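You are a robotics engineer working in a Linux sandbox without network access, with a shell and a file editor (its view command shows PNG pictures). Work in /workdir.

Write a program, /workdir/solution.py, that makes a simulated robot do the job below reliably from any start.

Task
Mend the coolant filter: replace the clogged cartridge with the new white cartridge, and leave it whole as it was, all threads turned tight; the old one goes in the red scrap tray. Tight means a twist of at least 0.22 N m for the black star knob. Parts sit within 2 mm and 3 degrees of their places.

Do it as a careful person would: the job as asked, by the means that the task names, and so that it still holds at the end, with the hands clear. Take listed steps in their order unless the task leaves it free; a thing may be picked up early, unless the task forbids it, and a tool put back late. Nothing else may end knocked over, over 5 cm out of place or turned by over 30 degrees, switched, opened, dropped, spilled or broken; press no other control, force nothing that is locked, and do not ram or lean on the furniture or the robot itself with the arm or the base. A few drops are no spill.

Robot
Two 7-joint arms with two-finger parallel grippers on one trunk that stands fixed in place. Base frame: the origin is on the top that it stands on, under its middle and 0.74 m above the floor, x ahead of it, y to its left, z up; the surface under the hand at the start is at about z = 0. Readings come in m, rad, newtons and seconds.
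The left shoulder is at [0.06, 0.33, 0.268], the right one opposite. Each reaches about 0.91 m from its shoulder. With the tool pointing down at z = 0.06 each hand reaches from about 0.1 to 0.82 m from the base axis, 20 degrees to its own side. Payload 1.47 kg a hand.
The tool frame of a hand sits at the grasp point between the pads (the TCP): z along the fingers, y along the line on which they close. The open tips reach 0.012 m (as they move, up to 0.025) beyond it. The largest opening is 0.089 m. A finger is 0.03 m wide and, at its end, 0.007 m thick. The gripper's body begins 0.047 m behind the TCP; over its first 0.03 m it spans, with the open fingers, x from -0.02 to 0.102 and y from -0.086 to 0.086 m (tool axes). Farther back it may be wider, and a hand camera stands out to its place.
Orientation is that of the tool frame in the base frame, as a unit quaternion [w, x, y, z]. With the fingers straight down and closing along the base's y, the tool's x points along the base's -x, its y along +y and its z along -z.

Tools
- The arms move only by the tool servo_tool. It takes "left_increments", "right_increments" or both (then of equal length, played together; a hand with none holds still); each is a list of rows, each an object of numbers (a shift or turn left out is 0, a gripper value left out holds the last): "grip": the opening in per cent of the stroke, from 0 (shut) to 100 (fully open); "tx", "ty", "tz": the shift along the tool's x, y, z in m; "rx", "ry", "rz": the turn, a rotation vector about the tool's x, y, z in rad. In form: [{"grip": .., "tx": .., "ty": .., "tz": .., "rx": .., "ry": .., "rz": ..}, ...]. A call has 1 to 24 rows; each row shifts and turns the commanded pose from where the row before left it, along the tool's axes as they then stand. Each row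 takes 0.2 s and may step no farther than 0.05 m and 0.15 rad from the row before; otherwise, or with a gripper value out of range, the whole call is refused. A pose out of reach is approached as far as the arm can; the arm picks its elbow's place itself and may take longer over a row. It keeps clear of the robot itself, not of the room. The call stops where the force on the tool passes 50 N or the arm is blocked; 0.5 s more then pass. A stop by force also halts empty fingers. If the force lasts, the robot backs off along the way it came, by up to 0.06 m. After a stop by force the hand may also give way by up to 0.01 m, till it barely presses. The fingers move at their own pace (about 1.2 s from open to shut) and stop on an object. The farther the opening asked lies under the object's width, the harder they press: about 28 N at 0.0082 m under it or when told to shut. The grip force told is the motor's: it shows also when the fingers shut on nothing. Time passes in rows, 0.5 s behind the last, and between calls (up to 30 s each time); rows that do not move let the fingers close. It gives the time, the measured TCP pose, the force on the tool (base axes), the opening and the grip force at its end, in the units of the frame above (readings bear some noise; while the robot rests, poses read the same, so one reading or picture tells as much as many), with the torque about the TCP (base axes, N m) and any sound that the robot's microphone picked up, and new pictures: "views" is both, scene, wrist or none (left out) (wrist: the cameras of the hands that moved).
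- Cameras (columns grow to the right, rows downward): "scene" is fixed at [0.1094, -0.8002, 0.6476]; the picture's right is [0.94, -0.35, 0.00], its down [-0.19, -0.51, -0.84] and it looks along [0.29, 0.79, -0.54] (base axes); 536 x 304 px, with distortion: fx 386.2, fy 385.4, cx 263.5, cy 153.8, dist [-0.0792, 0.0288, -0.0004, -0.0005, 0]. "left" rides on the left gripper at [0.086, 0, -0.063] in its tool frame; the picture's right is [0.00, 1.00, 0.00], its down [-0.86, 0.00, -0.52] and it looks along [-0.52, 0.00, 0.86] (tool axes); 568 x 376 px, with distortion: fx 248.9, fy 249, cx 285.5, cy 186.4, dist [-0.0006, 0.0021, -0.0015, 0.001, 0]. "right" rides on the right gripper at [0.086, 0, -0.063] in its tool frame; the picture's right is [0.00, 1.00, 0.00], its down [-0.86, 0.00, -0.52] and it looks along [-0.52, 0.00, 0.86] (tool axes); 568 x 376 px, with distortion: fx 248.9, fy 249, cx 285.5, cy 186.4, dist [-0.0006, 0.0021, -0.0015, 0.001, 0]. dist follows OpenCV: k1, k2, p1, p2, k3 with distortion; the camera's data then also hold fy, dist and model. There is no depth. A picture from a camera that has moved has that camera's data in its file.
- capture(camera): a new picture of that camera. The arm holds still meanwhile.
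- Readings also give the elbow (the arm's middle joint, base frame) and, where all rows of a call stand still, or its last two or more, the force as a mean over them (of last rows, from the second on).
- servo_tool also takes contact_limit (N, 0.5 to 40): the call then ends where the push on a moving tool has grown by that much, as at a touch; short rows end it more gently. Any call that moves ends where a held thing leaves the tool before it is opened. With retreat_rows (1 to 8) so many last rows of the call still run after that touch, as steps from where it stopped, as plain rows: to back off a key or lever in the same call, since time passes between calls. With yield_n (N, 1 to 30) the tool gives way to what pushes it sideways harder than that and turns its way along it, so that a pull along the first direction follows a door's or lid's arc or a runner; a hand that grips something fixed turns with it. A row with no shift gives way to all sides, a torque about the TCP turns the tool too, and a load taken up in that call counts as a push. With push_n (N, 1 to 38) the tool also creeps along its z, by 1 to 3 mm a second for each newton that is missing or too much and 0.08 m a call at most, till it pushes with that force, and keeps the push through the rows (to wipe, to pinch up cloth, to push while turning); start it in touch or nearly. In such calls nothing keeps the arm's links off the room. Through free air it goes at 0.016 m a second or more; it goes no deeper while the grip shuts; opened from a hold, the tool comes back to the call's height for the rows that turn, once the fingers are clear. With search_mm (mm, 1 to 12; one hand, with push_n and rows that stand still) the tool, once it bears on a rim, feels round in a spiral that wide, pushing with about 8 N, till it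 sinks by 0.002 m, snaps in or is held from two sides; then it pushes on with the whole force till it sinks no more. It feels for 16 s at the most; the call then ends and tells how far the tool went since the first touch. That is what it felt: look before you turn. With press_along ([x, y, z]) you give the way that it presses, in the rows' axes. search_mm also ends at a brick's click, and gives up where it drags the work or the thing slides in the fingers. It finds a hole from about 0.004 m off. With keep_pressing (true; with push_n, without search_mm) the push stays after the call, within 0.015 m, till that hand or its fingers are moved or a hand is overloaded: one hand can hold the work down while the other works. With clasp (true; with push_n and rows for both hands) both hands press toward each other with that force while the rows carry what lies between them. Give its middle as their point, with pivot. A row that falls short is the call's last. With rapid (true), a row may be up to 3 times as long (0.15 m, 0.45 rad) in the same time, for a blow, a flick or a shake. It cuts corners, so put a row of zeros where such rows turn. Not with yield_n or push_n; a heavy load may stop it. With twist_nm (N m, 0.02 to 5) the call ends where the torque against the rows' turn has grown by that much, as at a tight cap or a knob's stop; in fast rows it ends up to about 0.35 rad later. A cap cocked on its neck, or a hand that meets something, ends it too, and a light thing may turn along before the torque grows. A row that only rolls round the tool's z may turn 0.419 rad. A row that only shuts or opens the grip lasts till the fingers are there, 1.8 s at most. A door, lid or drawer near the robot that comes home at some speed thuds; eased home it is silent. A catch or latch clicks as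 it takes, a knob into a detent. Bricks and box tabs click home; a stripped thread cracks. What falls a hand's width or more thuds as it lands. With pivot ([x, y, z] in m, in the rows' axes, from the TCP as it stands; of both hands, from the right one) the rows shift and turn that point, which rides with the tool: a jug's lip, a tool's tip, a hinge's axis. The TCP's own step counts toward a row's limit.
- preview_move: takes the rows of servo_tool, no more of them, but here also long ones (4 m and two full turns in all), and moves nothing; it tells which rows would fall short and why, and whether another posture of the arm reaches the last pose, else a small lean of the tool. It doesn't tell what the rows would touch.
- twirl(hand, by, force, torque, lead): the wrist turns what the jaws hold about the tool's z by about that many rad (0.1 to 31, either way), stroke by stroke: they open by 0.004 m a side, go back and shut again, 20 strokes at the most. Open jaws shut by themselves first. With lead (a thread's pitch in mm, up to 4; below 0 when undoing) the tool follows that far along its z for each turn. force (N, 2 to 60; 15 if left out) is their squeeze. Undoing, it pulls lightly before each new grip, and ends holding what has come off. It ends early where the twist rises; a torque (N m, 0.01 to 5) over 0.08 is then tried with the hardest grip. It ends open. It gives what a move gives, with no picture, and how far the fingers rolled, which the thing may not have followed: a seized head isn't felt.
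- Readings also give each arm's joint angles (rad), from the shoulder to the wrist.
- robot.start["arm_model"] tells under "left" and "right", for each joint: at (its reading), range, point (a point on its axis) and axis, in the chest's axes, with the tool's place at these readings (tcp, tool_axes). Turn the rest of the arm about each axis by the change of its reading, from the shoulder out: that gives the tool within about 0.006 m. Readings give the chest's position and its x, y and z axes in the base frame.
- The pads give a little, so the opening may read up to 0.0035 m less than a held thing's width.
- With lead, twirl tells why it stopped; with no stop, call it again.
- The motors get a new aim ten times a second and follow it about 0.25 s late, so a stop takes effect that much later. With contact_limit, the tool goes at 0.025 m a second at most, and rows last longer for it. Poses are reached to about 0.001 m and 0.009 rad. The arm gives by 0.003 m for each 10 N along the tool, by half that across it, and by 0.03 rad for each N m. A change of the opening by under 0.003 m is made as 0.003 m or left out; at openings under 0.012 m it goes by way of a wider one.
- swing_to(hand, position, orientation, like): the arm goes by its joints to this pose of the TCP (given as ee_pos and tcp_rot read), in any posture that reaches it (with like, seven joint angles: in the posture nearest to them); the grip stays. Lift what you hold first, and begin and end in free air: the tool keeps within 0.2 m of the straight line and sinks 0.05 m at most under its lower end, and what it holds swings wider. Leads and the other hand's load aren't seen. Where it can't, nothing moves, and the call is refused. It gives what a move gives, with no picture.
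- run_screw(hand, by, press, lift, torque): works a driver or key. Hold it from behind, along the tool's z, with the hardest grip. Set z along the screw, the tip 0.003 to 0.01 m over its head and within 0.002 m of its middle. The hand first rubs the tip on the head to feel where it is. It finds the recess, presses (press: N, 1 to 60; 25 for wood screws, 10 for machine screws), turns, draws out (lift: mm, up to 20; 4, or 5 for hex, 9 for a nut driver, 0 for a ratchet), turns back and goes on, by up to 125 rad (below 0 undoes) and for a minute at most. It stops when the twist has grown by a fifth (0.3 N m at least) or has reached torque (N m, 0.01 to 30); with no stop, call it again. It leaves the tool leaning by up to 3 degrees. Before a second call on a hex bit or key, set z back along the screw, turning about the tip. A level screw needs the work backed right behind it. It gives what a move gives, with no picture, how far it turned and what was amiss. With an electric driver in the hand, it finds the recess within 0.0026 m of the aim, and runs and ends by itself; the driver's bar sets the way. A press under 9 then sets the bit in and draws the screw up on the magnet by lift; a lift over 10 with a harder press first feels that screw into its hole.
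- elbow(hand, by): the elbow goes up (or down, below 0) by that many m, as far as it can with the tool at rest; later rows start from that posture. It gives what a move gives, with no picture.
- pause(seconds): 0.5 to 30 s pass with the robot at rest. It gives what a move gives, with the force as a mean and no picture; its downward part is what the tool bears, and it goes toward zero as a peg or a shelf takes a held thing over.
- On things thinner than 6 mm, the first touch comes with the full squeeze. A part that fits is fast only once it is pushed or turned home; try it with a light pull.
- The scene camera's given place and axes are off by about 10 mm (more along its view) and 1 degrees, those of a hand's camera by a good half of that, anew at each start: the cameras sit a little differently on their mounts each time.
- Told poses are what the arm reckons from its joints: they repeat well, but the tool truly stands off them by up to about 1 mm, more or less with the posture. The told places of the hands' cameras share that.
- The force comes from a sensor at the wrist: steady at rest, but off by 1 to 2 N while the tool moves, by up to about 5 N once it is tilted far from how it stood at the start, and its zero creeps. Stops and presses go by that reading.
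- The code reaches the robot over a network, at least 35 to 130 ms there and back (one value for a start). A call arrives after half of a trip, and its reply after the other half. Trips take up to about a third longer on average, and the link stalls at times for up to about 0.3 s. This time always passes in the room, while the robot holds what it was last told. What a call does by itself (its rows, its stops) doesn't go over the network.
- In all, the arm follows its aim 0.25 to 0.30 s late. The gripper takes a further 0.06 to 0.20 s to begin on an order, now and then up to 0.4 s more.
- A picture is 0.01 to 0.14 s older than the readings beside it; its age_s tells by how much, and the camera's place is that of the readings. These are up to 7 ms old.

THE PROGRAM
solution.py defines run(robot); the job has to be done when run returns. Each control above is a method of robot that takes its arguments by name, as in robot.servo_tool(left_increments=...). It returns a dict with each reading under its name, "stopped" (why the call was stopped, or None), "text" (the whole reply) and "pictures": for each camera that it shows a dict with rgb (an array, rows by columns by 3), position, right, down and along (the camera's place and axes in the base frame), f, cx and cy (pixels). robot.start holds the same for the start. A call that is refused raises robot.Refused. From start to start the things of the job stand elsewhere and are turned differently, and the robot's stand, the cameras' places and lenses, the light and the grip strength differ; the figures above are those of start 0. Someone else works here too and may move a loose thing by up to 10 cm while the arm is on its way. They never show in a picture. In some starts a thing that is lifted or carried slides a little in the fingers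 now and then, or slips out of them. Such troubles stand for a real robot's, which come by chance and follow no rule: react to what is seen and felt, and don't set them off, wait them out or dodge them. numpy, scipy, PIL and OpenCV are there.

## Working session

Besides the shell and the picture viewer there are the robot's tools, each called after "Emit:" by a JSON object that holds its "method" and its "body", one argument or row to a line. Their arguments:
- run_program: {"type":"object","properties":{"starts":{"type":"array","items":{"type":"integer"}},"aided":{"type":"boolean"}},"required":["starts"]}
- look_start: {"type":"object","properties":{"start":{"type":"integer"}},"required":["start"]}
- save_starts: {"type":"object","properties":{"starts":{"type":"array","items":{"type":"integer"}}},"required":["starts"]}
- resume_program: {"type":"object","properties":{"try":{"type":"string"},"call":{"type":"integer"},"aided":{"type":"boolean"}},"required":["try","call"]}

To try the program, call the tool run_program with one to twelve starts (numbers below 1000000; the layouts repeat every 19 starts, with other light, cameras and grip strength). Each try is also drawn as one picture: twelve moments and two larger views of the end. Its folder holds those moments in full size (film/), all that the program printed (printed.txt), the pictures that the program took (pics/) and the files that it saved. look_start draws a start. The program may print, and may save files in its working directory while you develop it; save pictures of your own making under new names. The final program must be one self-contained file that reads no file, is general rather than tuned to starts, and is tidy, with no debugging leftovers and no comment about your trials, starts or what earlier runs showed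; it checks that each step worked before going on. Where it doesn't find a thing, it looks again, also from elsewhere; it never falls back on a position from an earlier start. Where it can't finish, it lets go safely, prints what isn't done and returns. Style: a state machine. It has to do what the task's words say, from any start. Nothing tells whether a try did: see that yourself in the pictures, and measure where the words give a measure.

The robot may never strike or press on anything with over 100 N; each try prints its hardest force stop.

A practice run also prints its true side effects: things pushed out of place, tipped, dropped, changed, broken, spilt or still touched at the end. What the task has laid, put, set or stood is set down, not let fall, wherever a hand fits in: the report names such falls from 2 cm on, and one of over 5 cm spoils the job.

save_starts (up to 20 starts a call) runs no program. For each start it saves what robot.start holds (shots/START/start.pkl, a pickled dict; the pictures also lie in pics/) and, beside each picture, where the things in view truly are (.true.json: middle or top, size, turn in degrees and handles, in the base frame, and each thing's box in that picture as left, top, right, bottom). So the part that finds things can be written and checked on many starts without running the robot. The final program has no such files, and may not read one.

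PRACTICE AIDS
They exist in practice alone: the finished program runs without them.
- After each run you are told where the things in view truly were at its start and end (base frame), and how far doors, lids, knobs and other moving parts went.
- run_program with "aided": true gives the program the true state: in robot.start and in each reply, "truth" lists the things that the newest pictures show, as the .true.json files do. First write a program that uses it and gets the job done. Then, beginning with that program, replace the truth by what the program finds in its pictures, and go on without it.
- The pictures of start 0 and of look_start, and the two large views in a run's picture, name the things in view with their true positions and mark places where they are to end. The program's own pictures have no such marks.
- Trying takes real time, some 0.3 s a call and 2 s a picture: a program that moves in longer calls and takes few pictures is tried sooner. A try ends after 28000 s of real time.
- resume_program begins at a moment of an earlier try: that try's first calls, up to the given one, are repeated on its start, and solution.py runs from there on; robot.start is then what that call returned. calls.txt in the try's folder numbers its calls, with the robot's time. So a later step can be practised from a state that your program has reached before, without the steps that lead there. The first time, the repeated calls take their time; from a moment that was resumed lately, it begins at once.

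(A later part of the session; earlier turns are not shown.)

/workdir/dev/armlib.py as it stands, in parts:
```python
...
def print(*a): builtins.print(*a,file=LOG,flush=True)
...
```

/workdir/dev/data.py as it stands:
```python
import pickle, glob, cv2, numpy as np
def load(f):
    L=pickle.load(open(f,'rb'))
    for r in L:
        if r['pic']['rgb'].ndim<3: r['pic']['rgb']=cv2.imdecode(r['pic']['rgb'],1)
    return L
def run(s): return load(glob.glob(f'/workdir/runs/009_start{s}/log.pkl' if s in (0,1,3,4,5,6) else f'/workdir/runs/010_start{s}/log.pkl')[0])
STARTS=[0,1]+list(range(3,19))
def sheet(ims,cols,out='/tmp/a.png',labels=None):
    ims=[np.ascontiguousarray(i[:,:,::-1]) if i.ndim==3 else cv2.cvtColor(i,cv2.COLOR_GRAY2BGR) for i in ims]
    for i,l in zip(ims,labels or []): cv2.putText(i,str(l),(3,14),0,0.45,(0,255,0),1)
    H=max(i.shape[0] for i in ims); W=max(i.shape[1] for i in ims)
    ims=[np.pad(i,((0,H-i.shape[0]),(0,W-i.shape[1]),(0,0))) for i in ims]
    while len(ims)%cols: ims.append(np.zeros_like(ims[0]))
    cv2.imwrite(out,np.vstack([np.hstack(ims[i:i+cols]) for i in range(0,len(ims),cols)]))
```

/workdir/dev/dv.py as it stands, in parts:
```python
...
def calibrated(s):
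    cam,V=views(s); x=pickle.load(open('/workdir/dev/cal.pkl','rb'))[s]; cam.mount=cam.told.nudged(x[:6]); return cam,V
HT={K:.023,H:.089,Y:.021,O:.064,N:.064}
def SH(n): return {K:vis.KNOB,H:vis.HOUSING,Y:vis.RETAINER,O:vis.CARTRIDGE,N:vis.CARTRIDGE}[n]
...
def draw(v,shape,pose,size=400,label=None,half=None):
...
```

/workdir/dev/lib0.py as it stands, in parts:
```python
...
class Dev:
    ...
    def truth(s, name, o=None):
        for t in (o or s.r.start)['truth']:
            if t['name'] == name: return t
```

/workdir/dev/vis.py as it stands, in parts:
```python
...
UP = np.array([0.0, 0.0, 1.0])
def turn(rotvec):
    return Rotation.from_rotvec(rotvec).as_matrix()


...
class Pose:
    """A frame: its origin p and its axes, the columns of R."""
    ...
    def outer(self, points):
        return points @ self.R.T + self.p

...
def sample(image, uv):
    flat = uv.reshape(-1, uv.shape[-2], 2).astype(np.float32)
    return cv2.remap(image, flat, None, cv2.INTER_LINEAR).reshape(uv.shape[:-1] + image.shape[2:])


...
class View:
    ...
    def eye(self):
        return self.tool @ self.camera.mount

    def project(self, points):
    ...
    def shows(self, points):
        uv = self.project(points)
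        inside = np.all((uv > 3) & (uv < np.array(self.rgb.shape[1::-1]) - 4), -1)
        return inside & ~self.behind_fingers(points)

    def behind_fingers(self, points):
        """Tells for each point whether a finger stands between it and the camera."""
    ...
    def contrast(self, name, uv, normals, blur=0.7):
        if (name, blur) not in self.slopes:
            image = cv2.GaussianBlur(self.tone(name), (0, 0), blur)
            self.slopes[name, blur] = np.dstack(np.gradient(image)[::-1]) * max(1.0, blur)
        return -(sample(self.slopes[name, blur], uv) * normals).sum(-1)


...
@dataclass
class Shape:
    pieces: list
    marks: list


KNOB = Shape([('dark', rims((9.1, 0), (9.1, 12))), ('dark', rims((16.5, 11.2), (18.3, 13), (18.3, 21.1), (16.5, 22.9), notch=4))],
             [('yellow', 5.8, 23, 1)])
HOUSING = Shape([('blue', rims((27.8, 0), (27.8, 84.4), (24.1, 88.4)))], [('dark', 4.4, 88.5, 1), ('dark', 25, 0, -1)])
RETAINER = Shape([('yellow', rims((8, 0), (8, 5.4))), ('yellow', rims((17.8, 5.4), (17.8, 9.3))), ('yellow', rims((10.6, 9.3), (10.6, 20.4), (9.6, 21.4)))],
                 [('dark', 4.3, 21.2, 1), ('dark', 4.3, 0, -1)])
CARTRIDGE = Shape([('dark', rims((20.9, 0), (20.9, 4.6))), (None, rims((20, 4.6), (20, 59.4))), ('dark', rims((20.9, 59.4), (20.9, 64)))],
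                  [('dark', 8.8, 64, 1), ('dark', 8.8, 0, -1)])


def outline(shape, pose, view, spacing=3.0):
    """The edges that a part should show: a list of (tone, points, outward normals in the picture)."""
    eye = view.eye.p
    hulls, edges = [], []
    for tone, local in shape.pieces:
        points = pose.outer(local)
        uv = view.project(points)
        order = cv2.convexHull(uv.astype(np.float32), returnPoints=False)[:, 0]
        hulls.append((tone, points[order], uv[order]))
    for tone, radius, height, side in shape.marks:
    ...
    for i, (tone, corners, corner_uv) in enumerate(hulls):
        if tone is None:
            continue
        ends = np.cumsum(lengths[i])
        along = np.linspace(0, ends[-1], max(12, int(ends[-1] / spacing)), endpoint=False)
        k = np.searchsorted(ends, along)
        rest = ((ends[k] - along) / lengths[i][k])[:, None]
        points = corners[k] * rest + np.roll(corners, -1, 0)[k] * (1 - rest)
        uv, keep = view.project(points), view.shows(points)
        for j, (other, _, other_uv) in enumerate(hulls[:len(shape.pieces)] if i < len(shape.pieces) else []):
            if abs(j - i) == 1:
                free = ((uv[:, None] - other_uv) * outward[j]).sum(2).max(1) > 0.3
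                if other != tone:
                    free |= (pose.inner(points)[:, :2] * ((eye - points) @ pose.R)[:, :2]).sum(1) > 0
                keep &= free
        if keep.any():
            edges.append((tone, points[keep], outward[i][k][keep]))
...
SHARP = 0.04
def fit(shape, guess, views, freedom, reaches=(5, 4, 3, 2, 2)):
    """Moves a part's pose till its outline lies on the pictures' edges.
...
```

View /tmp/a.png

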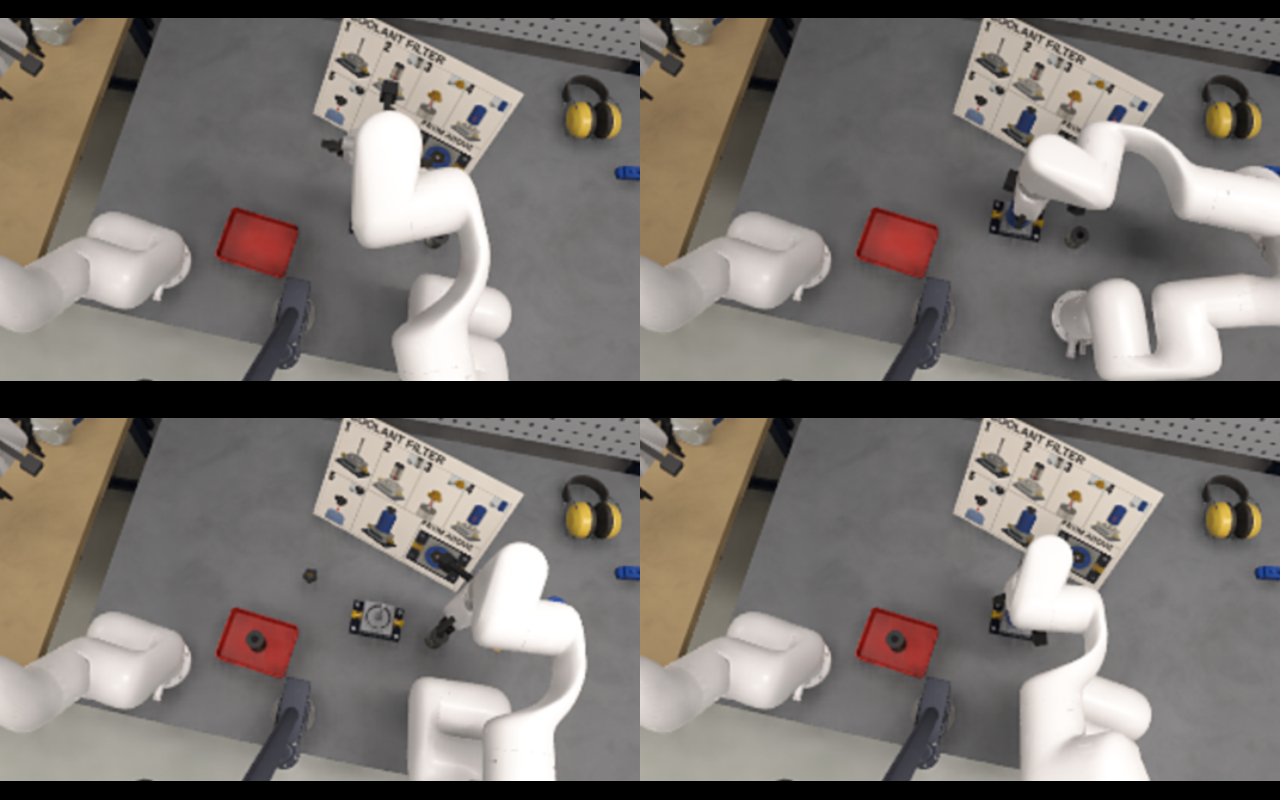

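```bash
cd /workdir/dev; python3 - <<'EOF'
s=open('vis.py').read()
s=s.replace('''class Shape:
    pieces: list
    marks: list
''','''class Shape:
    pieces: list
    marks: list
    tone: str = 'dark'
    rests: tuple = (0,)
    star: bool = False

    @property
    def points(self):
        return np.concatenate([points for _, points in self.pieces])

    @property
    def height(self):
        return self.points[:, 2].max()

    def middle(self, pose):
        return pose.outer(UP * self.height / 2)

    def resting(self, xy, floor, tilt=0.0, heading=0.0):
        """The pose with the part's middle over xy and its top tilted toward the heading."""
        R = turn(UP * heading) @ turn([0, tilt, 0]) @ turn(UP * math.pi / 5)
        return Pose([*(xy[:2] - R[:2, 2] * self.height / 2), floor - (self.points @ R[2]).min()], R)
''')
s=s.replace("[('yellow', 5.8, 23, 1)])","[('yellow', 5.8, 23, 1)], 'dark', (0, 63, 90, 180), True)")
s=s.replace("('dark', 25, 0, -1)])","('dark', 25, 0, -1)], 'blue', (0, 90, 180))")
s=s.replace("('dark', 4.3, 0, -1)])","('dark', 4.3, 0, -1)], 'yellow', (0, 121, 180))")
s=s.replace("('dark', 8.8, 0, -1)])","('dark', 8.8, 0, -1)], 'dark', (0, 90))")
s+='''

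def table_grid(low, high, cell, z=0.0):
    x, y = np.meshgrid(np.arange(low[0], high[0], cell), np.arange(low[1], high[1], cell), indexing='ij')
    return np.dstack([x, y, np.full_like(x, z)])


def blobs(view, tone, around, span, z, radius, count):
    """The places on a level where the picture shows patches of a tone, the plainest first."""
    cell = 0.004
    grid = table_grid(around[:2] - span, around[:2] + span, cell, z)
    seen = view.shows(grid).astype(np.float32)
    uv = view.project(grid)
    value = sample(view.tone(tone) / view.light, uv) if tone != 'dark' else -np.log(sample(view.rgb.max(2), uv) + 0.1)

    def mean(width):
        return cv2.GaussianBlur(value * seen, (0, 0), width / cell) / (cv2.GaussianBlur(seen, (0, 0), width / cell) + 1e-3)

    response = (mean(0.4 * radius) - mean(1.5 * radius)) * seen
    peaks = (response == cv2.dilate(response, np.ones((9, 9)))) & (response > 0.05)
    return grid[peaks][np.argsort(-response[peaks])[:count]]


def sliding(shape, pose):
    """The freedom of a part that rests on a level surface."""
    twists = np.eye(6)[[0, 1, 5]] * [0.006, 0.006, 0, 0, 0, 0.3]
    if abs(pose.R[2, 2]) < 0.99:
        across = np.cross(UP, pose.R[:, 2])
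        twists = np.vstack([twists, np.r_[UP * 0.001, 0, 0, 0], np.r_[0, 0, 0, 0.05 * across]])
    twists[:, :3] += np.cross(twists[:, 3:], pose.p - shape.middle(pose))
    return twists


def match(shape, view, place, floor, rests, span=0.03):
    """Tries every way that a part can rest near a place; gives the likeliest poses."""
    shifts = table_grid([-span, -span], [span + 1e-6, span + 1e-6], 0.003).reshape(-1, 1, 3)
    depth = np.linalg.norm(place - view.eye.p)
    blur = max(1.0, round(0.0015 * view.picture['f'] / depth))
    found = []
    for tilt in rests:
        headings = range(0, 360, 15) if tilt % 180 else range(0, 72, 18) if shape.star else [0]
        scored = []
        for heading in headings:
            pose = shape.resting(place, floor, math.radians(tilt), math.radians(heading))
            hits = []
            for tone, points, normals in outline(shape, pose, view, 0.004 * view.picture['f'] / depth, occluded=False):
                uv = view.project(points + shifts)
                hits.append(np.clip(view.contrast(tone, uv, normals, blur) / sample(view.light, uv) / (1.5 * SHARP), -0.5, 1))
            score = np.concatenate(hits, 1).mean(1)
            scored.append((score.max(), Pose(pose.p + shifts[score.argmax(), 0], pose.R)))
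        found += sorted(scored, key=lambda entry: -entry[0])[:4 if tilt % 180 else 1]
    return [pose for score, pose in found if score > 0.3]


def find(shape, view, around, span, floor=0.0, rests=None, count=6):
    """All likely poses of a part within a square of the bench, as (share of its outline found, pose), the best first."""
    radius = shape.points[:, 0].max()
    z = floor + 0.7 * shape.height
    found = []
    for place in blobs(view, shape.tone, around, span, z, radius, count):
        for guess in match(shape, view, place, floor, rests or shape.rests, min(0.036, 0.6 * shape.height)):
            pose, share = fit(shape, guess, [view], sliding(shape, guess))
            found.append((share, pose))
    return sorted(found, key=lambda entry: -entry[0])
'''
s=s.replace("def outline(shape, pose, view, spacing=3.0):","def outline(shape, pose, view, spacing=3.0, occluded=True):")
s=s.replace("uv, keep = view.project(points), view.shows(points)","uv, keep = view.project(points), view.shows(points) if occluded else np.ones(len(points), bool)")
open('vis.py','w').write(s)
EOF
cat > c6.py <<'EOF'
from dv import *
import time,sys
def tilt(p): return round(math.degrees(math.acos(np.clip(p.R[2,2],-1,1))))
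rows=[]
for s in STARTS[int(sys.argv[1])::2]:
    cam,V=calibrated(s)
    for i,v in enumerate(V):
        t,_,n=v.tag.partition(' ')
        if t in('survey',): n=N
        elif t in('lost','lost2'): n=N if s not in (10,13) else K
        elif t!='hover': continue
        if n not in v.truth: continue
        c=np.array(v.truth[n]['centre'])
        if v.truth[n]['foot_top_z'][0]>.01: continue
        t0=time.time(); F=find(SH(n),v,c+[.02,.02,0],.15 if t=='hover' else .35); dt=time.time()-t0
        good=[(q,p) for q,p in F if np.linalg.norm(SH(n).middle(p)-c)<.008 and abs(tilt(p)-v.truth[n]['tilt'])<12]
        wrongpose=[(q,p) for q,p in F if np.linalg.norm(SH(n).middle(p)-c)<.05 and abs(tilt(p)-v.truth[n]['tilt'])>=12]
        other=[(q,p) for q,p in F if np.linalg.norm(SH(n).middle(p)-c)>=.05]
        f=lambda L:'%.2f/%3d'%(L[0][0],tilt(L[0][1])) if L else '   -    '
        print('%2d %2d %-28s vis %d good %s wrongpose %s other %s %.1fs'%(s,i,v.tag,v.shows(c[None]+UP*HT[n]/2)[0],f(good),f(wrongpose),f(other),dt),SH(n).middle(other[0][1]).round(2) if other else '',flush=True)
EOF
export OMP_NUM_THREADS=1; python3 c6.py 0 > /tmp/o0 & python3 c6.py 1 > /tmp/o1; wait; cat /tmp/o0 /tmp/o1 | grep -v survey | sort -k3,5 | cut -c1-125 | head -120
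```

```text
 0 59 hover black star knob        vis 1 good 0.77/  0 wrongpose 0.48/ 90 other 0.17/ 63 0.4s [ 0.32 -0.19  0.01]
 1 54 hover black star knob        vis 1 good 0.74/  0 wrongpose 0.49/ 64 other 0.37/ 90 0.3s [ 0.41 -0.13  0.02]
 1 55 hover black star knob        vis 1 good 0.75/  0 wrongpose 0.49/ 65 other    -     0.4s 
 1 56 hover black star knob        vis 1 good 0.78/  0 wrongpose 0.50/ 64 other 0.24/ 90 0.4s [ 0.41 -0.08  0.02]
 4 60 hover black star knob        vis 1 good 0.80/  0 wrongpose 0.45/ 90 other    -     0.3s 
 5 53 hover black star knob        vis 1 good 0.78/  0 wrongpose 0.44/ 64 other 0.50/ 91 0.5s [ 0.46 -0.28  0.02]
 6 55 hover black star knob        vis 1 good 0.75/  0 wrongpose 0.45/ 90 other 0.19/ 63 0.3s [ 0.34 -0.32  0.01]
 7 53 hover black star knob        vis 1 good 0.78/  0 wrongpose 0.46/ 89 other 1.00/ 63 0.5s [0.4  0.09 0.01]
 9 53 hover black star knob        vis 0 good 0.78/  0 wrongpose 0.59/180 other 0.22/ 90 0.3s [ 0.3  -0.25  0.02]
 9 54 hover black star knob        vis 1 good 0.79/  0 wrongpose 0.48/ 91 other    -     0.2s 
 9 55 hover black star knob        vis 1 good 0.78/  0 wrongpose 0.49/ 90 other    -     0.2s 
11 54 hover black star knob        vis 1 good 0.77/  0 wrongpose 0.52/ 65 other    -     0.3s 
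14 54 hover black star knob        vis 1 good 0.74/  0 wrongpose 0.52/ 91 other 0.36/ 90 0.4s [ 0.46 -0.16  0.02]
15 53 hover black star knob        vis 1 good 0.78/  0 wrongpose 0.49/ 66 other 0.20/ 90 0.4s [ 0.43 -0.33  0.02]
16 53 hover black star knob        vis 1 good 0.78/  0 wrongpose 0.45/ 90 other    -     0.4s 
17 55 hover black star knob        vis 1 good 0.73/  0 wrongpose 0.49/ 91 other    -     0.3s 
18 59 hover black star knob        vis 1 good 0.78/  0 wrongpose 0.46/ 89 other 0.00/ 90 0.4s [ 0.38 -0.13  0.02]
 0 53 hover blue filter housing    vis 1 good 0.93/  0 wrongpose 0.33/180 other 0.48/ 90 0.6s [ 0.57 -0.29  0.03]
 1 48 hover blue filter housing    vis 1 good 0.87/  0 wrongpose 0.44/180 other    -     0.4s 
 4 54 hover blue filter housing    vis 1 good 0.96/  0 wrongpose 0.47/180 other    -     0.4s 
 5 47 hover blue filter housing    vis 1 good 0.95/  0 wrongpose 0.49/180 other    -     0.1s 
 6 49 hover blue filter housing    vis 1 good 0.96/  0 wrongpose 0.49/180 other    -     0.2s 
 7 47 hover blue filter housing    vis 1 good 0.97/  0 wrongpose 0.48/180 other    -     0.2s 
 9 47 hover blue filter housing    vis 1 good 0.96/  0 wrongpose 0.47/180 other    -     0.2s 
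11 48 hover blue filter housing    vis 1 good 0.97/  0 wrongpose 0.47/180 other    -     0.1s 
14 48 hover blue filter housing    vis 1 good 0.91/  0 wrongpose 0.49/180 other    -     0.5s 
15 47 hover blue filter housing    vis 1 good 0.97/  0 wrongpose 0.48/180 other    -     0.2s 
16 47 hover blue filter housing    vis 1 good 0.94/  0 wrongpose 0.52/180 other 0.15/ 90 0.2s [ 0.59 -0.01  0.03]
17 49 hover blue filter housing    vis 1 good 0.82/  0 wrongpose 0.47/180 other    -     0.5s 
18 53 hover blue filter housing    vis 1 good 0.97/  0 wrongpose 0.49/180 other 0.43/ 89 0.8s [ 0.5  -0.65  0.03]
 0 35 hover white cartridge        vis 1 good 0.93/  0 wrongpose 0.38/ 90 other 0.34/ 90 0.6s [-0.   -0.26  0.02]
 0 41 hover white cartridge        vis 1 good 0.93/  0 wrongpose 0.40/ 93 other 0.49/ 89 0.6s [ 0.41 -0.17  0.02]
 1 35 hover white cartridge        vis 1 good 0.87/  0 wrongpose 0.41/ 90 other 0.41/ 88 0.5s [0.02 0.02 0.02]
 3 35 hover white cartridge        vis 1 good 0.92/  0 wrongpose 0.33/ 91 other 0.12/ 90 0.6s [ 0.01 -0.28  0.02]
 3 41 hover white cartridge        vis 1 good 0.93/  0 wrongpose 0.34/ 90 other 0.85/ 92 0.6s [ 0.54 -0.13  0.02]
 4 35 hover white cartridge        vis 1 good 0.94/  0 wrongpose 0.44/ 89 other 0.22/ 89 0.6s [ 0.23 -0.19  0.02]
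 4 36 hover white cartridge        vis 1 good 0.95/  0 wrongpose 0.38/ 89 other 0.29/ 88 0.6s [ 0.09 -0.27  0.02]
 4 42 hover white cartridge        vis 1 good 0.89/  0 wrongpose 0.41/ 87 other 0.51/ 90 0.7s [ 0.54 -0.1   0.02]
 5 35 hover white cartridge        vis 1 good 0.90/  0 wrongpose 0.52/ 85 other 0.51/ 89 0.5s [ 0.42 -0.19  0.02]
 6 35 hover white cartridge        vis 1 good    -     wrongpose 0.41/ 87 other    -     0.6s 
 6 36 hover white cartridge        vis 1 good 0.92/  0 wrongpose 0.38/ 90 other 0.18/ 90 0.6s [ 0.57 -0.12  0.02]
 6 37 hover white cartridge        vis 1 good 0.93/  0 wrongpose 0.44/ 94 other    -     0.6s 
 7 35 hover white cartridge        vis 1 good 0.96/  0 wrongpose 0.36/ 87 other 0.08/ 90 0.5s [ 0.26 -0.42  0.02]
 8 35 hover white cartridge        vis 1 good 0.96/  0 wrongpose 0.64/ 91 other 0.24/ 90 0.5s [ 0.11 -0.27  0.02]
 8 36 hover white cartridge        vis 1 good 0.96/  0 wrongpose 0.41/ 92 other 0.35/ 90 0.6s [ 0.11 -0.41  0.02]
 8 37 hover white cartridge        vis 1 good 0.91/  0 wrongpose 0.38/ 91 other 0.37/ 90 0.5s [ 0.12 -0.41  0.02]
 9 35 hover white cartridge        vis 1 good 0.93/  0 wrongpose 0.40/ 90 other 0.41/ 92 0.6s [0.47 0.01 0.02]
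11 35 hover white cartridge        vis 1 good 0.94/  0 wrongpose 0.42/ 93 other 0.45/ 90 0.6s [-0.01 -0.04  0.02]
12 35 hover white cartridge        vis 1 good    -     wrongpose    -     other 0.32/ 85 0.5s [ 0.49 -0.11  0.02]
12 36 hover white cartridge        vis 1 good 0.95/  0 wrongpose 0.35/ 88 other 0.47/ 91 0.5s [ 0.25 -0.05  0.02]
12 37 hover white cartridge        vis 1 good 0.93/  0 wrongpose 0.35/ 89 other 0.33/ 89 0.6s [ 0.25 -0.04  0.02]
14 35 hover white cartridge        vis 1 good 0.79/  0 wrongpose 0.40/ 91 other 0.68/ 90 0.6s [ 0.4  -0.52  0.02]
14 36 hover white cartridge        vis 1 good 0.89/  0 wrongpose 0.42/ 90 other 0.78/ 90 0.3s [ 0.43 -0.56  0.02]
15 35 hover white cartridge        vis 1 good 0.93/  0 wrongpose 0.37/ 91 other 0.51/ 90 0.6s [ 0.5  -0.28  0.02]
16 35 hover white cartridge        vis 1 good 0.93/  0 wrongpose 0.41/ 87 other 0.37/  0 0.6s [ 0.52 -0.07  0.03]
17 35 hover white cartridge        vis 1 good 0.80/  0 wrongpose 0.39/ 89 other 0.58/ 90 0.6s [ 0.24 -0.06  0.02]
17 36 hover white cartridge        vis 1 good 0.81/  0 wrongpose 0.34/ 89 other 0.34/ 92 0.5s [ 0.28 -0.19  0.02]
17 37 hover white cartridge        vis 1 good 0.82/  0 wrongpose 0.40/ 87 other 0.51/ 90 0.5s [ 0.32 -0.16  0.02]
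18 35 hover white cartridge        vis 1 good 0.92/  0 wrongpose 0.26/ 91 other 0.42/ 90 0.5s [ 0.14 -0.31  0.02]
18 41 hover white cartridge        vis 1 good 0.92/  0 wrongpose 0.35/ 89 other 0.50/ 90 0.6s [ 0.5  -0.14  0.02]
 0 47 hover yellow retainer        vis 1 good 0.93/  0 wrongpose 0.51/120 other    -     0.1s 
 1 42 hover yellow retainer        vis 1 good 0.87/  0 wrongpose 0.49/121 other 0.34/121 0.2s [ 0.28 -0.51  0.01]
 3 47 hover yellow retainer        vis 1 good 0.93/  0 wrongpose 0.52/121 other 0.23/121 0.2s [0.58 0.15 0.01]
 3 49 hover yellow retainer        vis 1 good 0.97/  0 wrongpose 0.78/180 other    -     0.1s 
 4 48 hover yellow retainer        vis 1 good 0.96/  0 wrongpose 0.54/119 other    -     0.1s 
 5 41 hover yellow retainer        vis 1 good 0.96/  0 wrongpose 0.53/117 other 0.15/  0 0.2s [ 0.32 -0.5   0.01]
 6 43 hover yellow retainer        vis 1 good 0.94/  0 wrongpose 0.50/121 other    -     0.2s 
 7 41 hover yellow retainer        vis 1 good 0.97/  0 wrongpose 0.50/121 other    -     0.1s 
 9 41 hover yellow retainer        vis 1 good 0.96/  0 wrongpose 0.52/121 other    -     0.2s 
11 42 hover yellow retainer        vis 1 good 0.93/  0 wrongpose 0.51/121 other    -     0.1s 
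14 42 hover yellow retainer        vis 1 good 0.96/  0 wrongpose 0.48/180 other    -     0.2s 
15 41 hover yellow retainer        vis 1 good 0.96/  0 wrongpose 0.52/121 other    -     0.1s 
16 41 hover yellow retainer        vis 1 good 0.92/  0 wrongpose 0.51/116 other    -     0.1s 
17 43 hover yellow retainer        vis 1 good 0.96/  0 wrongpose 0.50/180 other    -     0.2s 
18 47 hover yellow retainer        vis 1 good 0.96/  0 wrongpose 0.51/121 other    -     0.2s 
 8 40 lost                         vis 1 good 0.91/  0 wrongpose 0.41/ 91 other 0.38/ 91 0.6s [-0.06 -0.33  0.02]
10 15 lost                         vis 1 good 0.47/ 90 wrongpose 0.42/ 63 other 0.19/ 63 0.5s [ 0.29 -0.39  0.01]
12 40 lost                         vis 1 good 0.92/  0 wrongpose 0.29/ 89 other 0.44/ 88 0.7s [ 0.25 -0.05  0.02]
13 15 lost                         vis 1 good    -     wrongpose    -     other 0.51/ 63 0.6s [ 0.52 -0.2   0.01]
 8 41 lost2                        vis 1 good 0.85/  0 wrongpose 0.43/ 89 other 0.44/ 90 0.6s [ 0.43 -0.33  0.02]
10 16 lost2                        vis 1 good 0.85/ 89 wrongpose 0.58/ 63 other 0.61/ 90 0.6s [ 0.6  -0.6   0.02]
12 41 lost2                        vis 1 good 0.91/  0 wrongpose 0.42/ 88 other 0.60/ 91 0.7s [ 0.56 -0.11  0.02]
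13 16 lost2                        vis 1 good    -     wrongpose    -     other 0.71/180 0.7s [ 0.6  -0.69  0.01]/workdir/dev/vis.py:310: RuntimeWarning: invalid value encountered in divide
  hits.append(np.clip(view.contrast(tone, uv, normals, blur) / sample(view.light, uv) / (1.5 * SHARP), -0.5, 1))
/workdir/dev/vis.py:310: RuntimeWarning: invalid value encountered in divide
  hits.append(np.clip(view.contrast(tone, uv, normals, blur) / sample(view.light, uv) / (1.5 * SHARP), -0.5, 1))
```

```bash
cd /workdir/dev; cat /tmp/o0 /tmp/o1 | grep survey | awk '{print $1,$2,$5,$7,$8,$9,$10,$11,$12,$13,$14,$15}' | sort -n | paste - - - - | cut -c1-230
cat > c7.py <<'EOF'
from dv import *
ims=[]
for s,i,n in ((10,15,K),(13,15,K),(13,16,K),(6,35,N),(12,35,N),(3,49,Y)):
    cam,V=calibrated(s); v=V[i]; c=np.array(v.truth[n]['centre']); print(v.truth[n])
    F=find(SH(n),v,c,.15)
    if s==10: ims.append(draw(v,SH(n),F[0][1],376))
    im=v.picture['rgb'].copy(); 
    g=np.stack(np.meshgrid(np.arange(568),np.arange(376)),-1); P=v.eye.outer(np.dstack([(g-[285.5,186.4])/248.9,np.ones((376,568))])*.4)
    m=v.behind_fingers(P).astype(np.uint8); cv2.drawContours(im,cv2.findContours(m,0,1)[0],-1,(255,255,0),1)
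    cv2.circle(im,tuple(v.project(c).astype(int)),3,(255,0,255),-1)
    ims.append(im)
sheet(ims,3)
EOF
python3 c7.py
```

```text
0 0 1 0.82/ 0 wrongpose 0.43/ 90 other 0.58/ 90 0.6s	0 1 1 0.83/ 0 wrongpose 0.44/ 91 other 0.59/ 89 0.6s	0 2 1 0.82/ 0 wrongpose 0.43/ 90 other 0.50/ 89 0.6s	0 3 1 0.88/ 0 wrongpose 0.45/ 89 other 0.58/ 90 0.6s
1 0 1 0.83/ 0 wrongpose 0.51/ 91 other 0.56/ 89 0.6s	1 1 1 0.73/ 0 wrongpose 0.55/ 89 other 0.68/ 89 0.6s	1 2 1 0.72/ 0 wrongpose 0.50/ 90 other 0.54/ 90 0.6s	1 3 1 - wrongpose - other 0.70/ 90 0.6s [0.2 0.02
3 0 1 0.85/ 0 wrongpose 0.33/ 90 other 0.59/ 91 0.6s	3 1 1 0.84/ 0 wrongpose 0.40/ 90 other 0.61/ 89 0.7s	3 2 1 0.80/ 0 wrongpose 0.47/ 90 other 0.57/ 90 0.6s	3 3 1 0.78/ 0 wrongpose 0.36/ 90 other 0.50/ 90 0.7s
4 0 1 0.85/ 0 wrongpose 0.44/ 89 other 0.74/ 90 0.7s	4 1 1 0.83/ 0 wrongpose 0.58/ 92 other 0.73/ 90 0.7s	4 2 1 0.82/ 0 wrongpose 0.48/ 91 other 0.56/ 89 0.6s	4 3 0 - wrongpose - other 0.71/ 89 0.6s [ 0.27
5 0 1 - wrongpose - other 0.61/ 88 0.6s [ 0.43	5 1 1 0.82/ 0 wrongpose 0.63/ 90 other 0.65/ 0 0.6s	5 2 1 - wrongpose 0.57/ 91 other 0.69/ 87 0.6s [	5 3 1 - wrongpose - other 0.72/ 91 0.7s [ 0.36
6 0 1 0.92/ 0 wrongpose 0.52/ 90 other 0.57/ 89 0.7s	6 1 1 0.91/ 0 wrongpose 0.37/ 91 other 0.53/ 89 0.6s	6 2 1 0.79/ 0 wrongpose 0.47/ 89 other 0.70/ 90 0.5s	6 3 0 - wrongpose - other 0.70/ 90 0.6s [ 0.27
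7 0 1 0.89/ 0 wrongpose 0.41/ 89 other 0.51/ 89 0.7s	7 1 1 0.87/ 0 wrongpose 0.59/ 90 other 0.65/ 90 0.7s	7 2 1 0.84/ 0 wrongpose 0.46/ 90 other 0.72/ 91 0.6s	7 3 0 - wrongpose - other 0.72/ 90 0.6s [ 0.27
8 0 1 0.84/ 0 wrongpose 0.44/ 90 other 0.50/ 90 0.6s	8 1 1 0.84/ 0 wrongpose 0.45/ 89 other 0.58/ 90 0.7s	8 2 1 0.84/ 0 wrongpose 0.41/ 91 other 0.54/ 90 0.6s	8 3 1 - wrongpose - other 0.69/ 90 0.6s [ 0.27
9 0 1 0.85/ 0 wrongpose 0.58/ 89 other 0.56/ 90 0.7s	9 1 1 - wrongpose - other 0.48/ 89 0.6s [ 0.53	9 2 1 0.79/ 0 wrongpose 0.39/ 90 other 0.56/ 88 0.6s	9 3 1 - wrongpose - other 0.57/ 91 0.6s [0.53 0.22
10 0 1 - wrongpose - other 0.67/ 90 0.6s [ 0.45	10 1 1 - wrongpose - other 0.69/ 0 0.6s [ 0.48	10 2 1 0.80/ 0 wrongpose 0.46/ 89 other 0.70/ 86 0.6s	10 3 1 - wrongpose - other 0.72/ 88 0.6s [ 0.39
11 0 0 - wrongpose - other 0.57/ 90 0.5s [ 0.39	11 1 1 0.92/ 0 wrongpose 0.60/ 91 other 0.52/ 89 0.6s	11 2 1 0.89/ 0 wrongpose 0.65/ 87 other 0.65/ 90 0.6s	11 3 1 0.90/ 0 wrongpose 0.58/ 90 other 0.61/ 90 0.7s
12 0 1 0.88/ 0 wrongpose 0.51/ 90 other 0.59/ 90 0.6s	12 1 1 - wrongpose - other 0.52/ 89 0.6s [ 0.54	12 2 1 0.83/ 0 wrongpose 0.44/ 90 other - 0.4s 	12 3 1 - wrongpose - other 0.54/ 90 0.7s [0.61 0.2
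13 0 1 0.83/ 0 wrongpose 0.50/ 90 other 0.51/ 90 0.6s	13 1 1 0.81/ 0 wrongpose 0.55/ 90 other 0.72/ 91 0.6s	13 2 1 0.81/ 0 wrongpose 0.45/ 89 other 0.51/ 90 0.5s	13 3 1 - wrongpose 0.40/ 91 other 0.68/ 91 0.6s [
14 0 1 0.92/ 0 wrongpose 0.60/ 91 other 0.62/ 90 0.8s	14 1 1 0.91/ 0 wrongpose 0.58/ 90 other 0.50/ 91 0.7s	14 2 1 0.93/ 0 wrongpose 0.61/ 88 other 0.62/ 90 0.5s	14 3 0 - wrongpose - other 0.68/ 90 0.6s [ 0.27
15 0 1 0.92/ 0 wrongpose 0.51/ 90 other 0.72/ 88 0.7s	15 1 1 0.89/ 0 wrongpose 0.47/ 90 other 0.50/ 90 0.7s	15 2 1 0.75/ 0 wrongpose 0.44/ 89 other 0.75/ 91 0.5s	15 3 1 - wrongpose - other 0.66/ 90 0.6s [ 0.27
16 0 1 0.96/ 0 wrongpose 0.38/ 90 other 0.51/ 90 0.6s	16 1 1 0.91/ 0 wrongpose 0.40/ 90 other 0.85/ 91 0.7s	16 2 1 0.90/ 0 wrongpose 0.42/ 90 other 0.75/ 91 0.5s	16 3 1 0.93/ 0 wrongpose 0.40/ 90 other 0.70/ 90 0.6s
17 0 1 0.80/ 0 wrongpose 0.44/ 89 other 0.65/ 90 0.6s	17 1 1 0.83/ 0 wrongpose 0.43/ 91 other 0.72/ 92 0.6s	17 2 1 0.85/ 0 wrongpose 0.41/ 89 other 0.64/ 89 0.6s	17 3 1 0.80/ 0 wrongpose 0.52/ 90 other 0.73/ 90 0.6s
18 0 0 - wrongpose - other 0.68/ 88 0.5s [ 0.22	18 1 1 0.85/ 0 wrongpose 0.58/ 89 other 0.65/ 90 0.7s	18 2 1 0.85/ 0 wrongpose 0.45/ 91 other 0.54/ 90 0.6s	18 3 1 0.89/ 0 wrongpose 0.52/ 89 other 0.56/ 90 0.7s
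{'name': 'black star knob', 'centre': [0.365, -0.336, 0.017], 'size': [0.035, 0.033, 0.023], 'yaw': -68.0, 'tilt': 90, 'foot_top_z': [-0.005, 0.038]}
{'name': 'black star knob', 'centre': [0.243, -0.396, 0.012], 'size': [0.035, 0.033, 0.023], 'yaw': 127.0, 'tilt': 0, 'foot_top_z': [0.0, 0.023]}
{'name': 'black star knob', 'centre': [0.243, -0.396, 0.012], 'size': [0.035, 0.033, 0.023], 'yaw': 127.0, 'tilt': 0, 'foot_top_z': [0.0, 0.023]}
{'name': 'white cartridge', 'centre': [0.39, -0.206, 0.032], 'size': [0.042, 0.041, 0.064], 'yaw': 90.0, 'tilt': 0, 'foot_top_z': [0.0, 0.064]}
{'name': 'white cartridge', 'centre': [0.288, -0.14, 0.032], 'size': [0.042, 0.041, 0.064], 'yaw': -4.0, 'tilt': 0, 'foot_top_z': [0.0, 0.064]}
{'name': 'yellow retainer', 'centre': [0.415, 0.171, 0.011], 'size': [0.036, 0.036, 0.021], 'yaw': -77.0, 'tilt': 0, 'foot_top_z': [0.0, 0.021]}/workdir/dev/vis.py:310: RuntimeWarning: invalid value encountered in divide
  hits.append(np.clip(view.contrast(tone, uv, normals, blur) / sample(view.light, uv) / (1.5 * SHARP), -0.5, 1))
```

View /tmp/a.png

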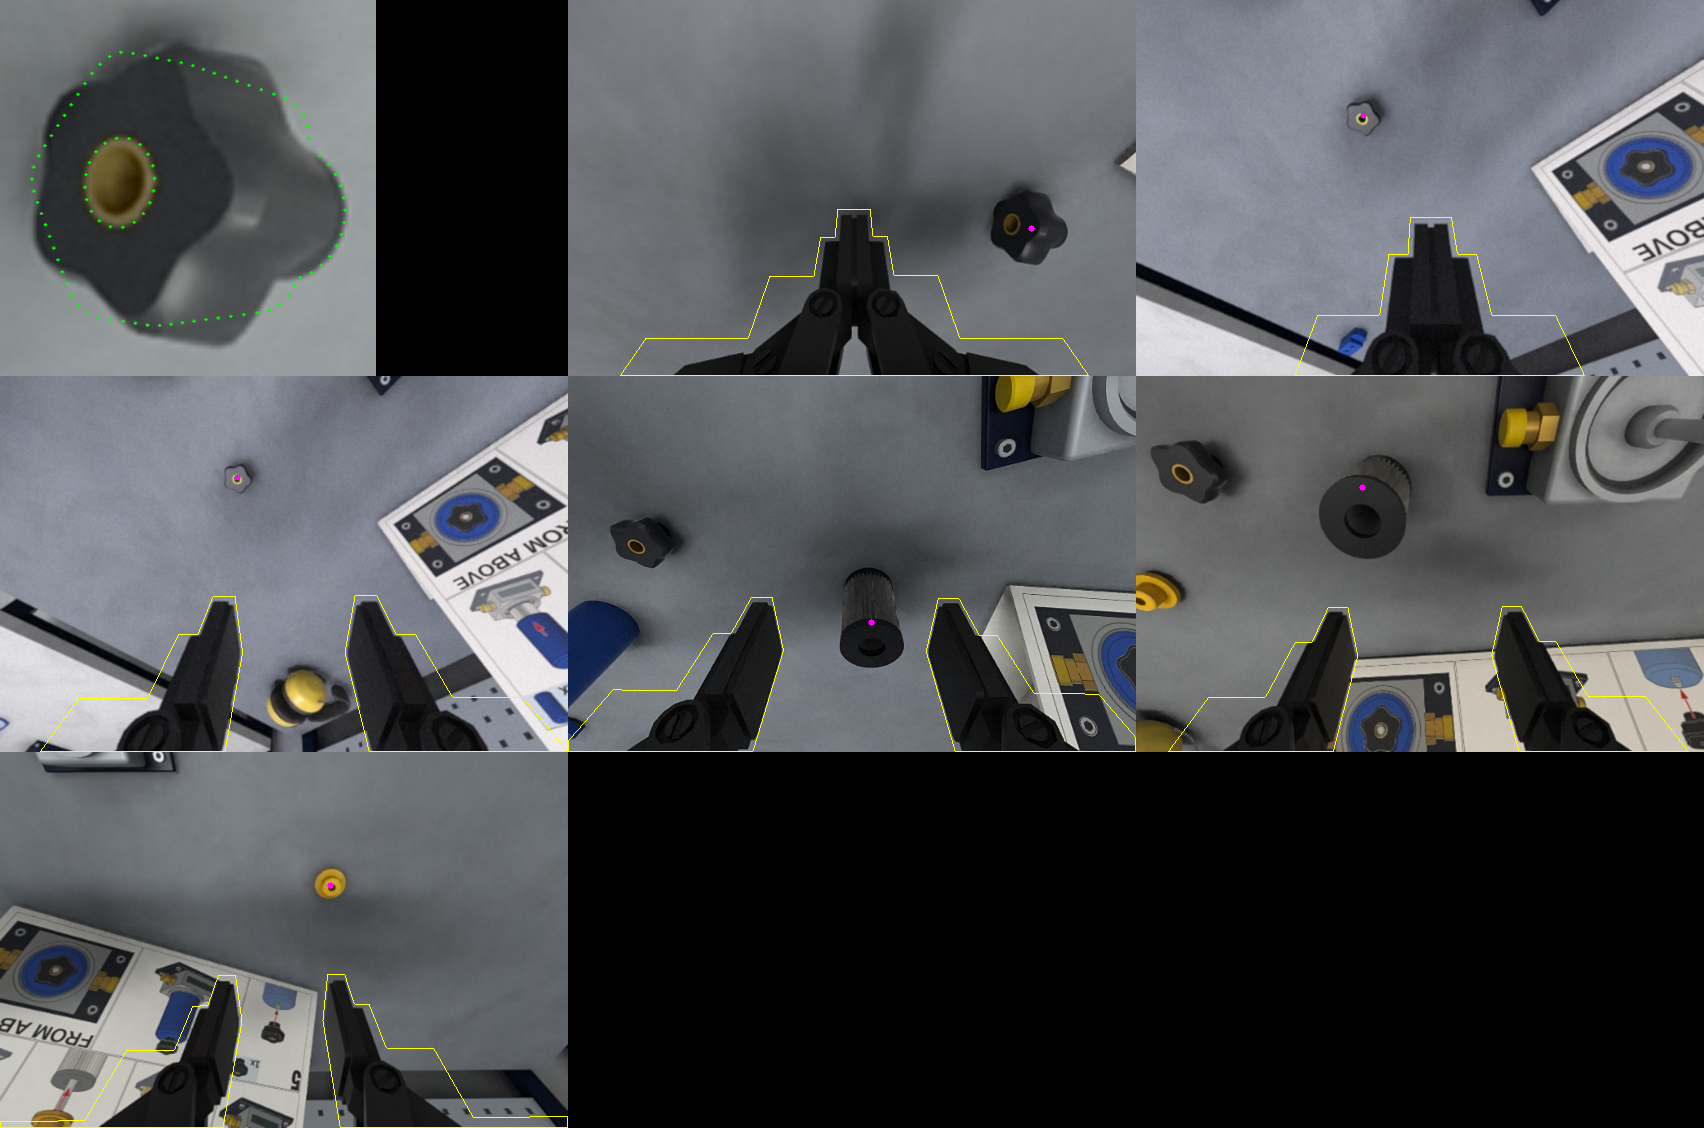

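```bash
cd /workdir/dev; cat > c8.py <<'EOF'
from dv import *
def bare_mask(v):
    rgb=cv2.GaussianBlur(v.rgb,(0,0),1.2); level=rgb.mean(2)
    grey=np.ptp(rgb,axis=2)<0.10*level+0.02
    smooth=np.hypot(*np.gradient(level))<0.035*level
    m=(grey&smooth&(level>.5)&(level<1.45)).astype(np.uint8)
    m=cv2.morphologyEx(m,cv2.MORPH_OPEN,np.ones((5,5)))
    n,lab,st,_=cv2.connectedComponentsWithStats(m,connectivity=4)
    return ((st[:,4]>2500)&(np.arange(n)>0))[lab]
G=table_grid([-.14,-.8],[.8,.5],.005); ims=[]
for s in STARTS:
    cam,V=calibrated(s); seen=np.zeros(G.shape[:2],bool); bare=seen.copy()
    for v in V[:4]:
        sh=v.shows(G); seen|=sh; bare|=sh&(sample(bare_mask(v).astype(np.float32),v.project(G))>.5)
    im=np.zeros(G.shape,np.uint8); im[seen]=(200,60,60); im[bare]=(150,150,150)
    lf=V[0].truth.get('leaflet') or V[1].truth['leaflet']; 
    box=cv2.boxPoints((tuple(lf['centre'][:2]),tuple(lf['size'][:2]),lf['yaw'])); cv2.polylines(im,[np.round((box-[-.14,-.8])/.005)[:,::-1].astype(np.int32)],True,(255,255,0))
    ims.append(cv2.resize(im[::-1,::-1],None,fx=1.4,fy=1.4,interpolation=0))
sheet(ims,5,labels=STARTS)
EOF
python3 c8.py
```

```text
Traceback (most recent call last):
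  File "/workdir/dev/c8.py", line 16, in <module>
    lf=V[0].truth.get('leaflet') or V[1].truth['leaflet'];
                                    ~~~~~~~~~~^^^^^^^^^^^
KeyError: 'leaflet'
```

View /tmp/a.png

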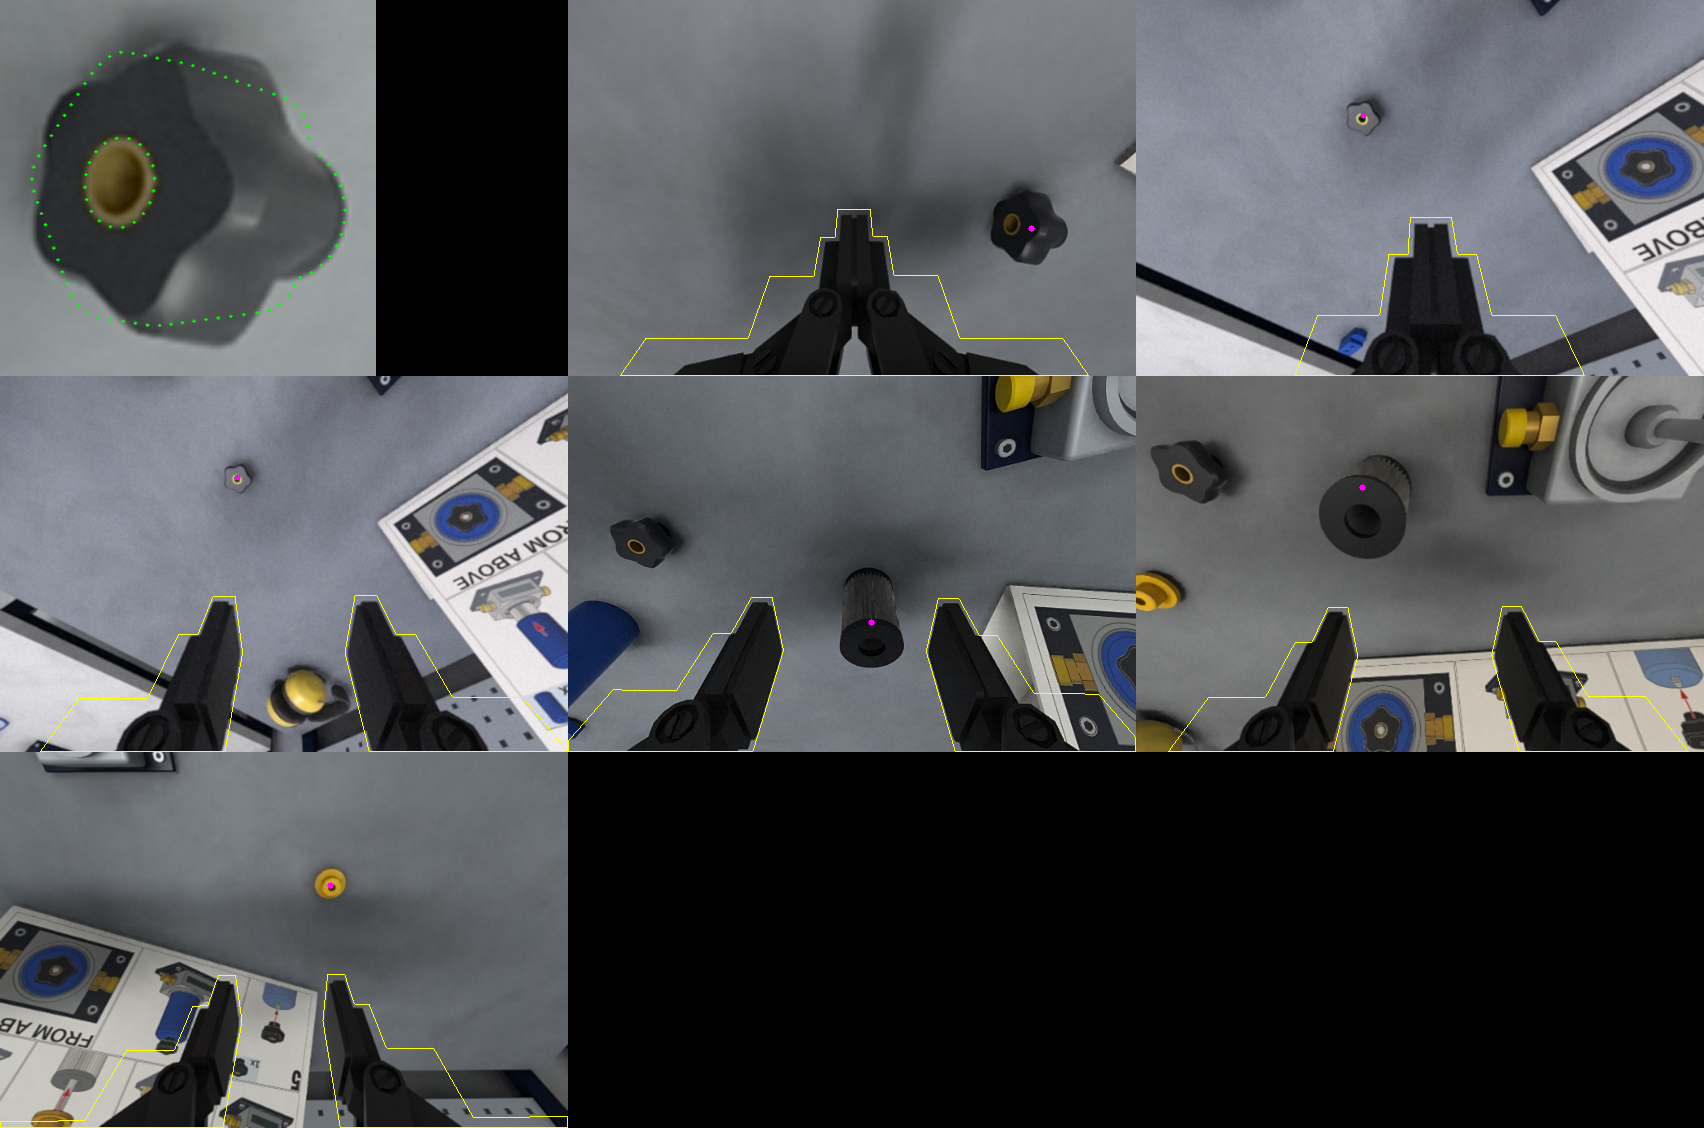

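```bash
cd /workdir/dev; sed -i "s/lf=V\[0\].truth.get('leaflet') or V\[1\].truth\['leaflet'\]; /lf=[v.truth['leaflet'] for v in V if 'leaflet' in v.truth][0]/" c8.py; python3 c8.py
```

```text
(no output)
```

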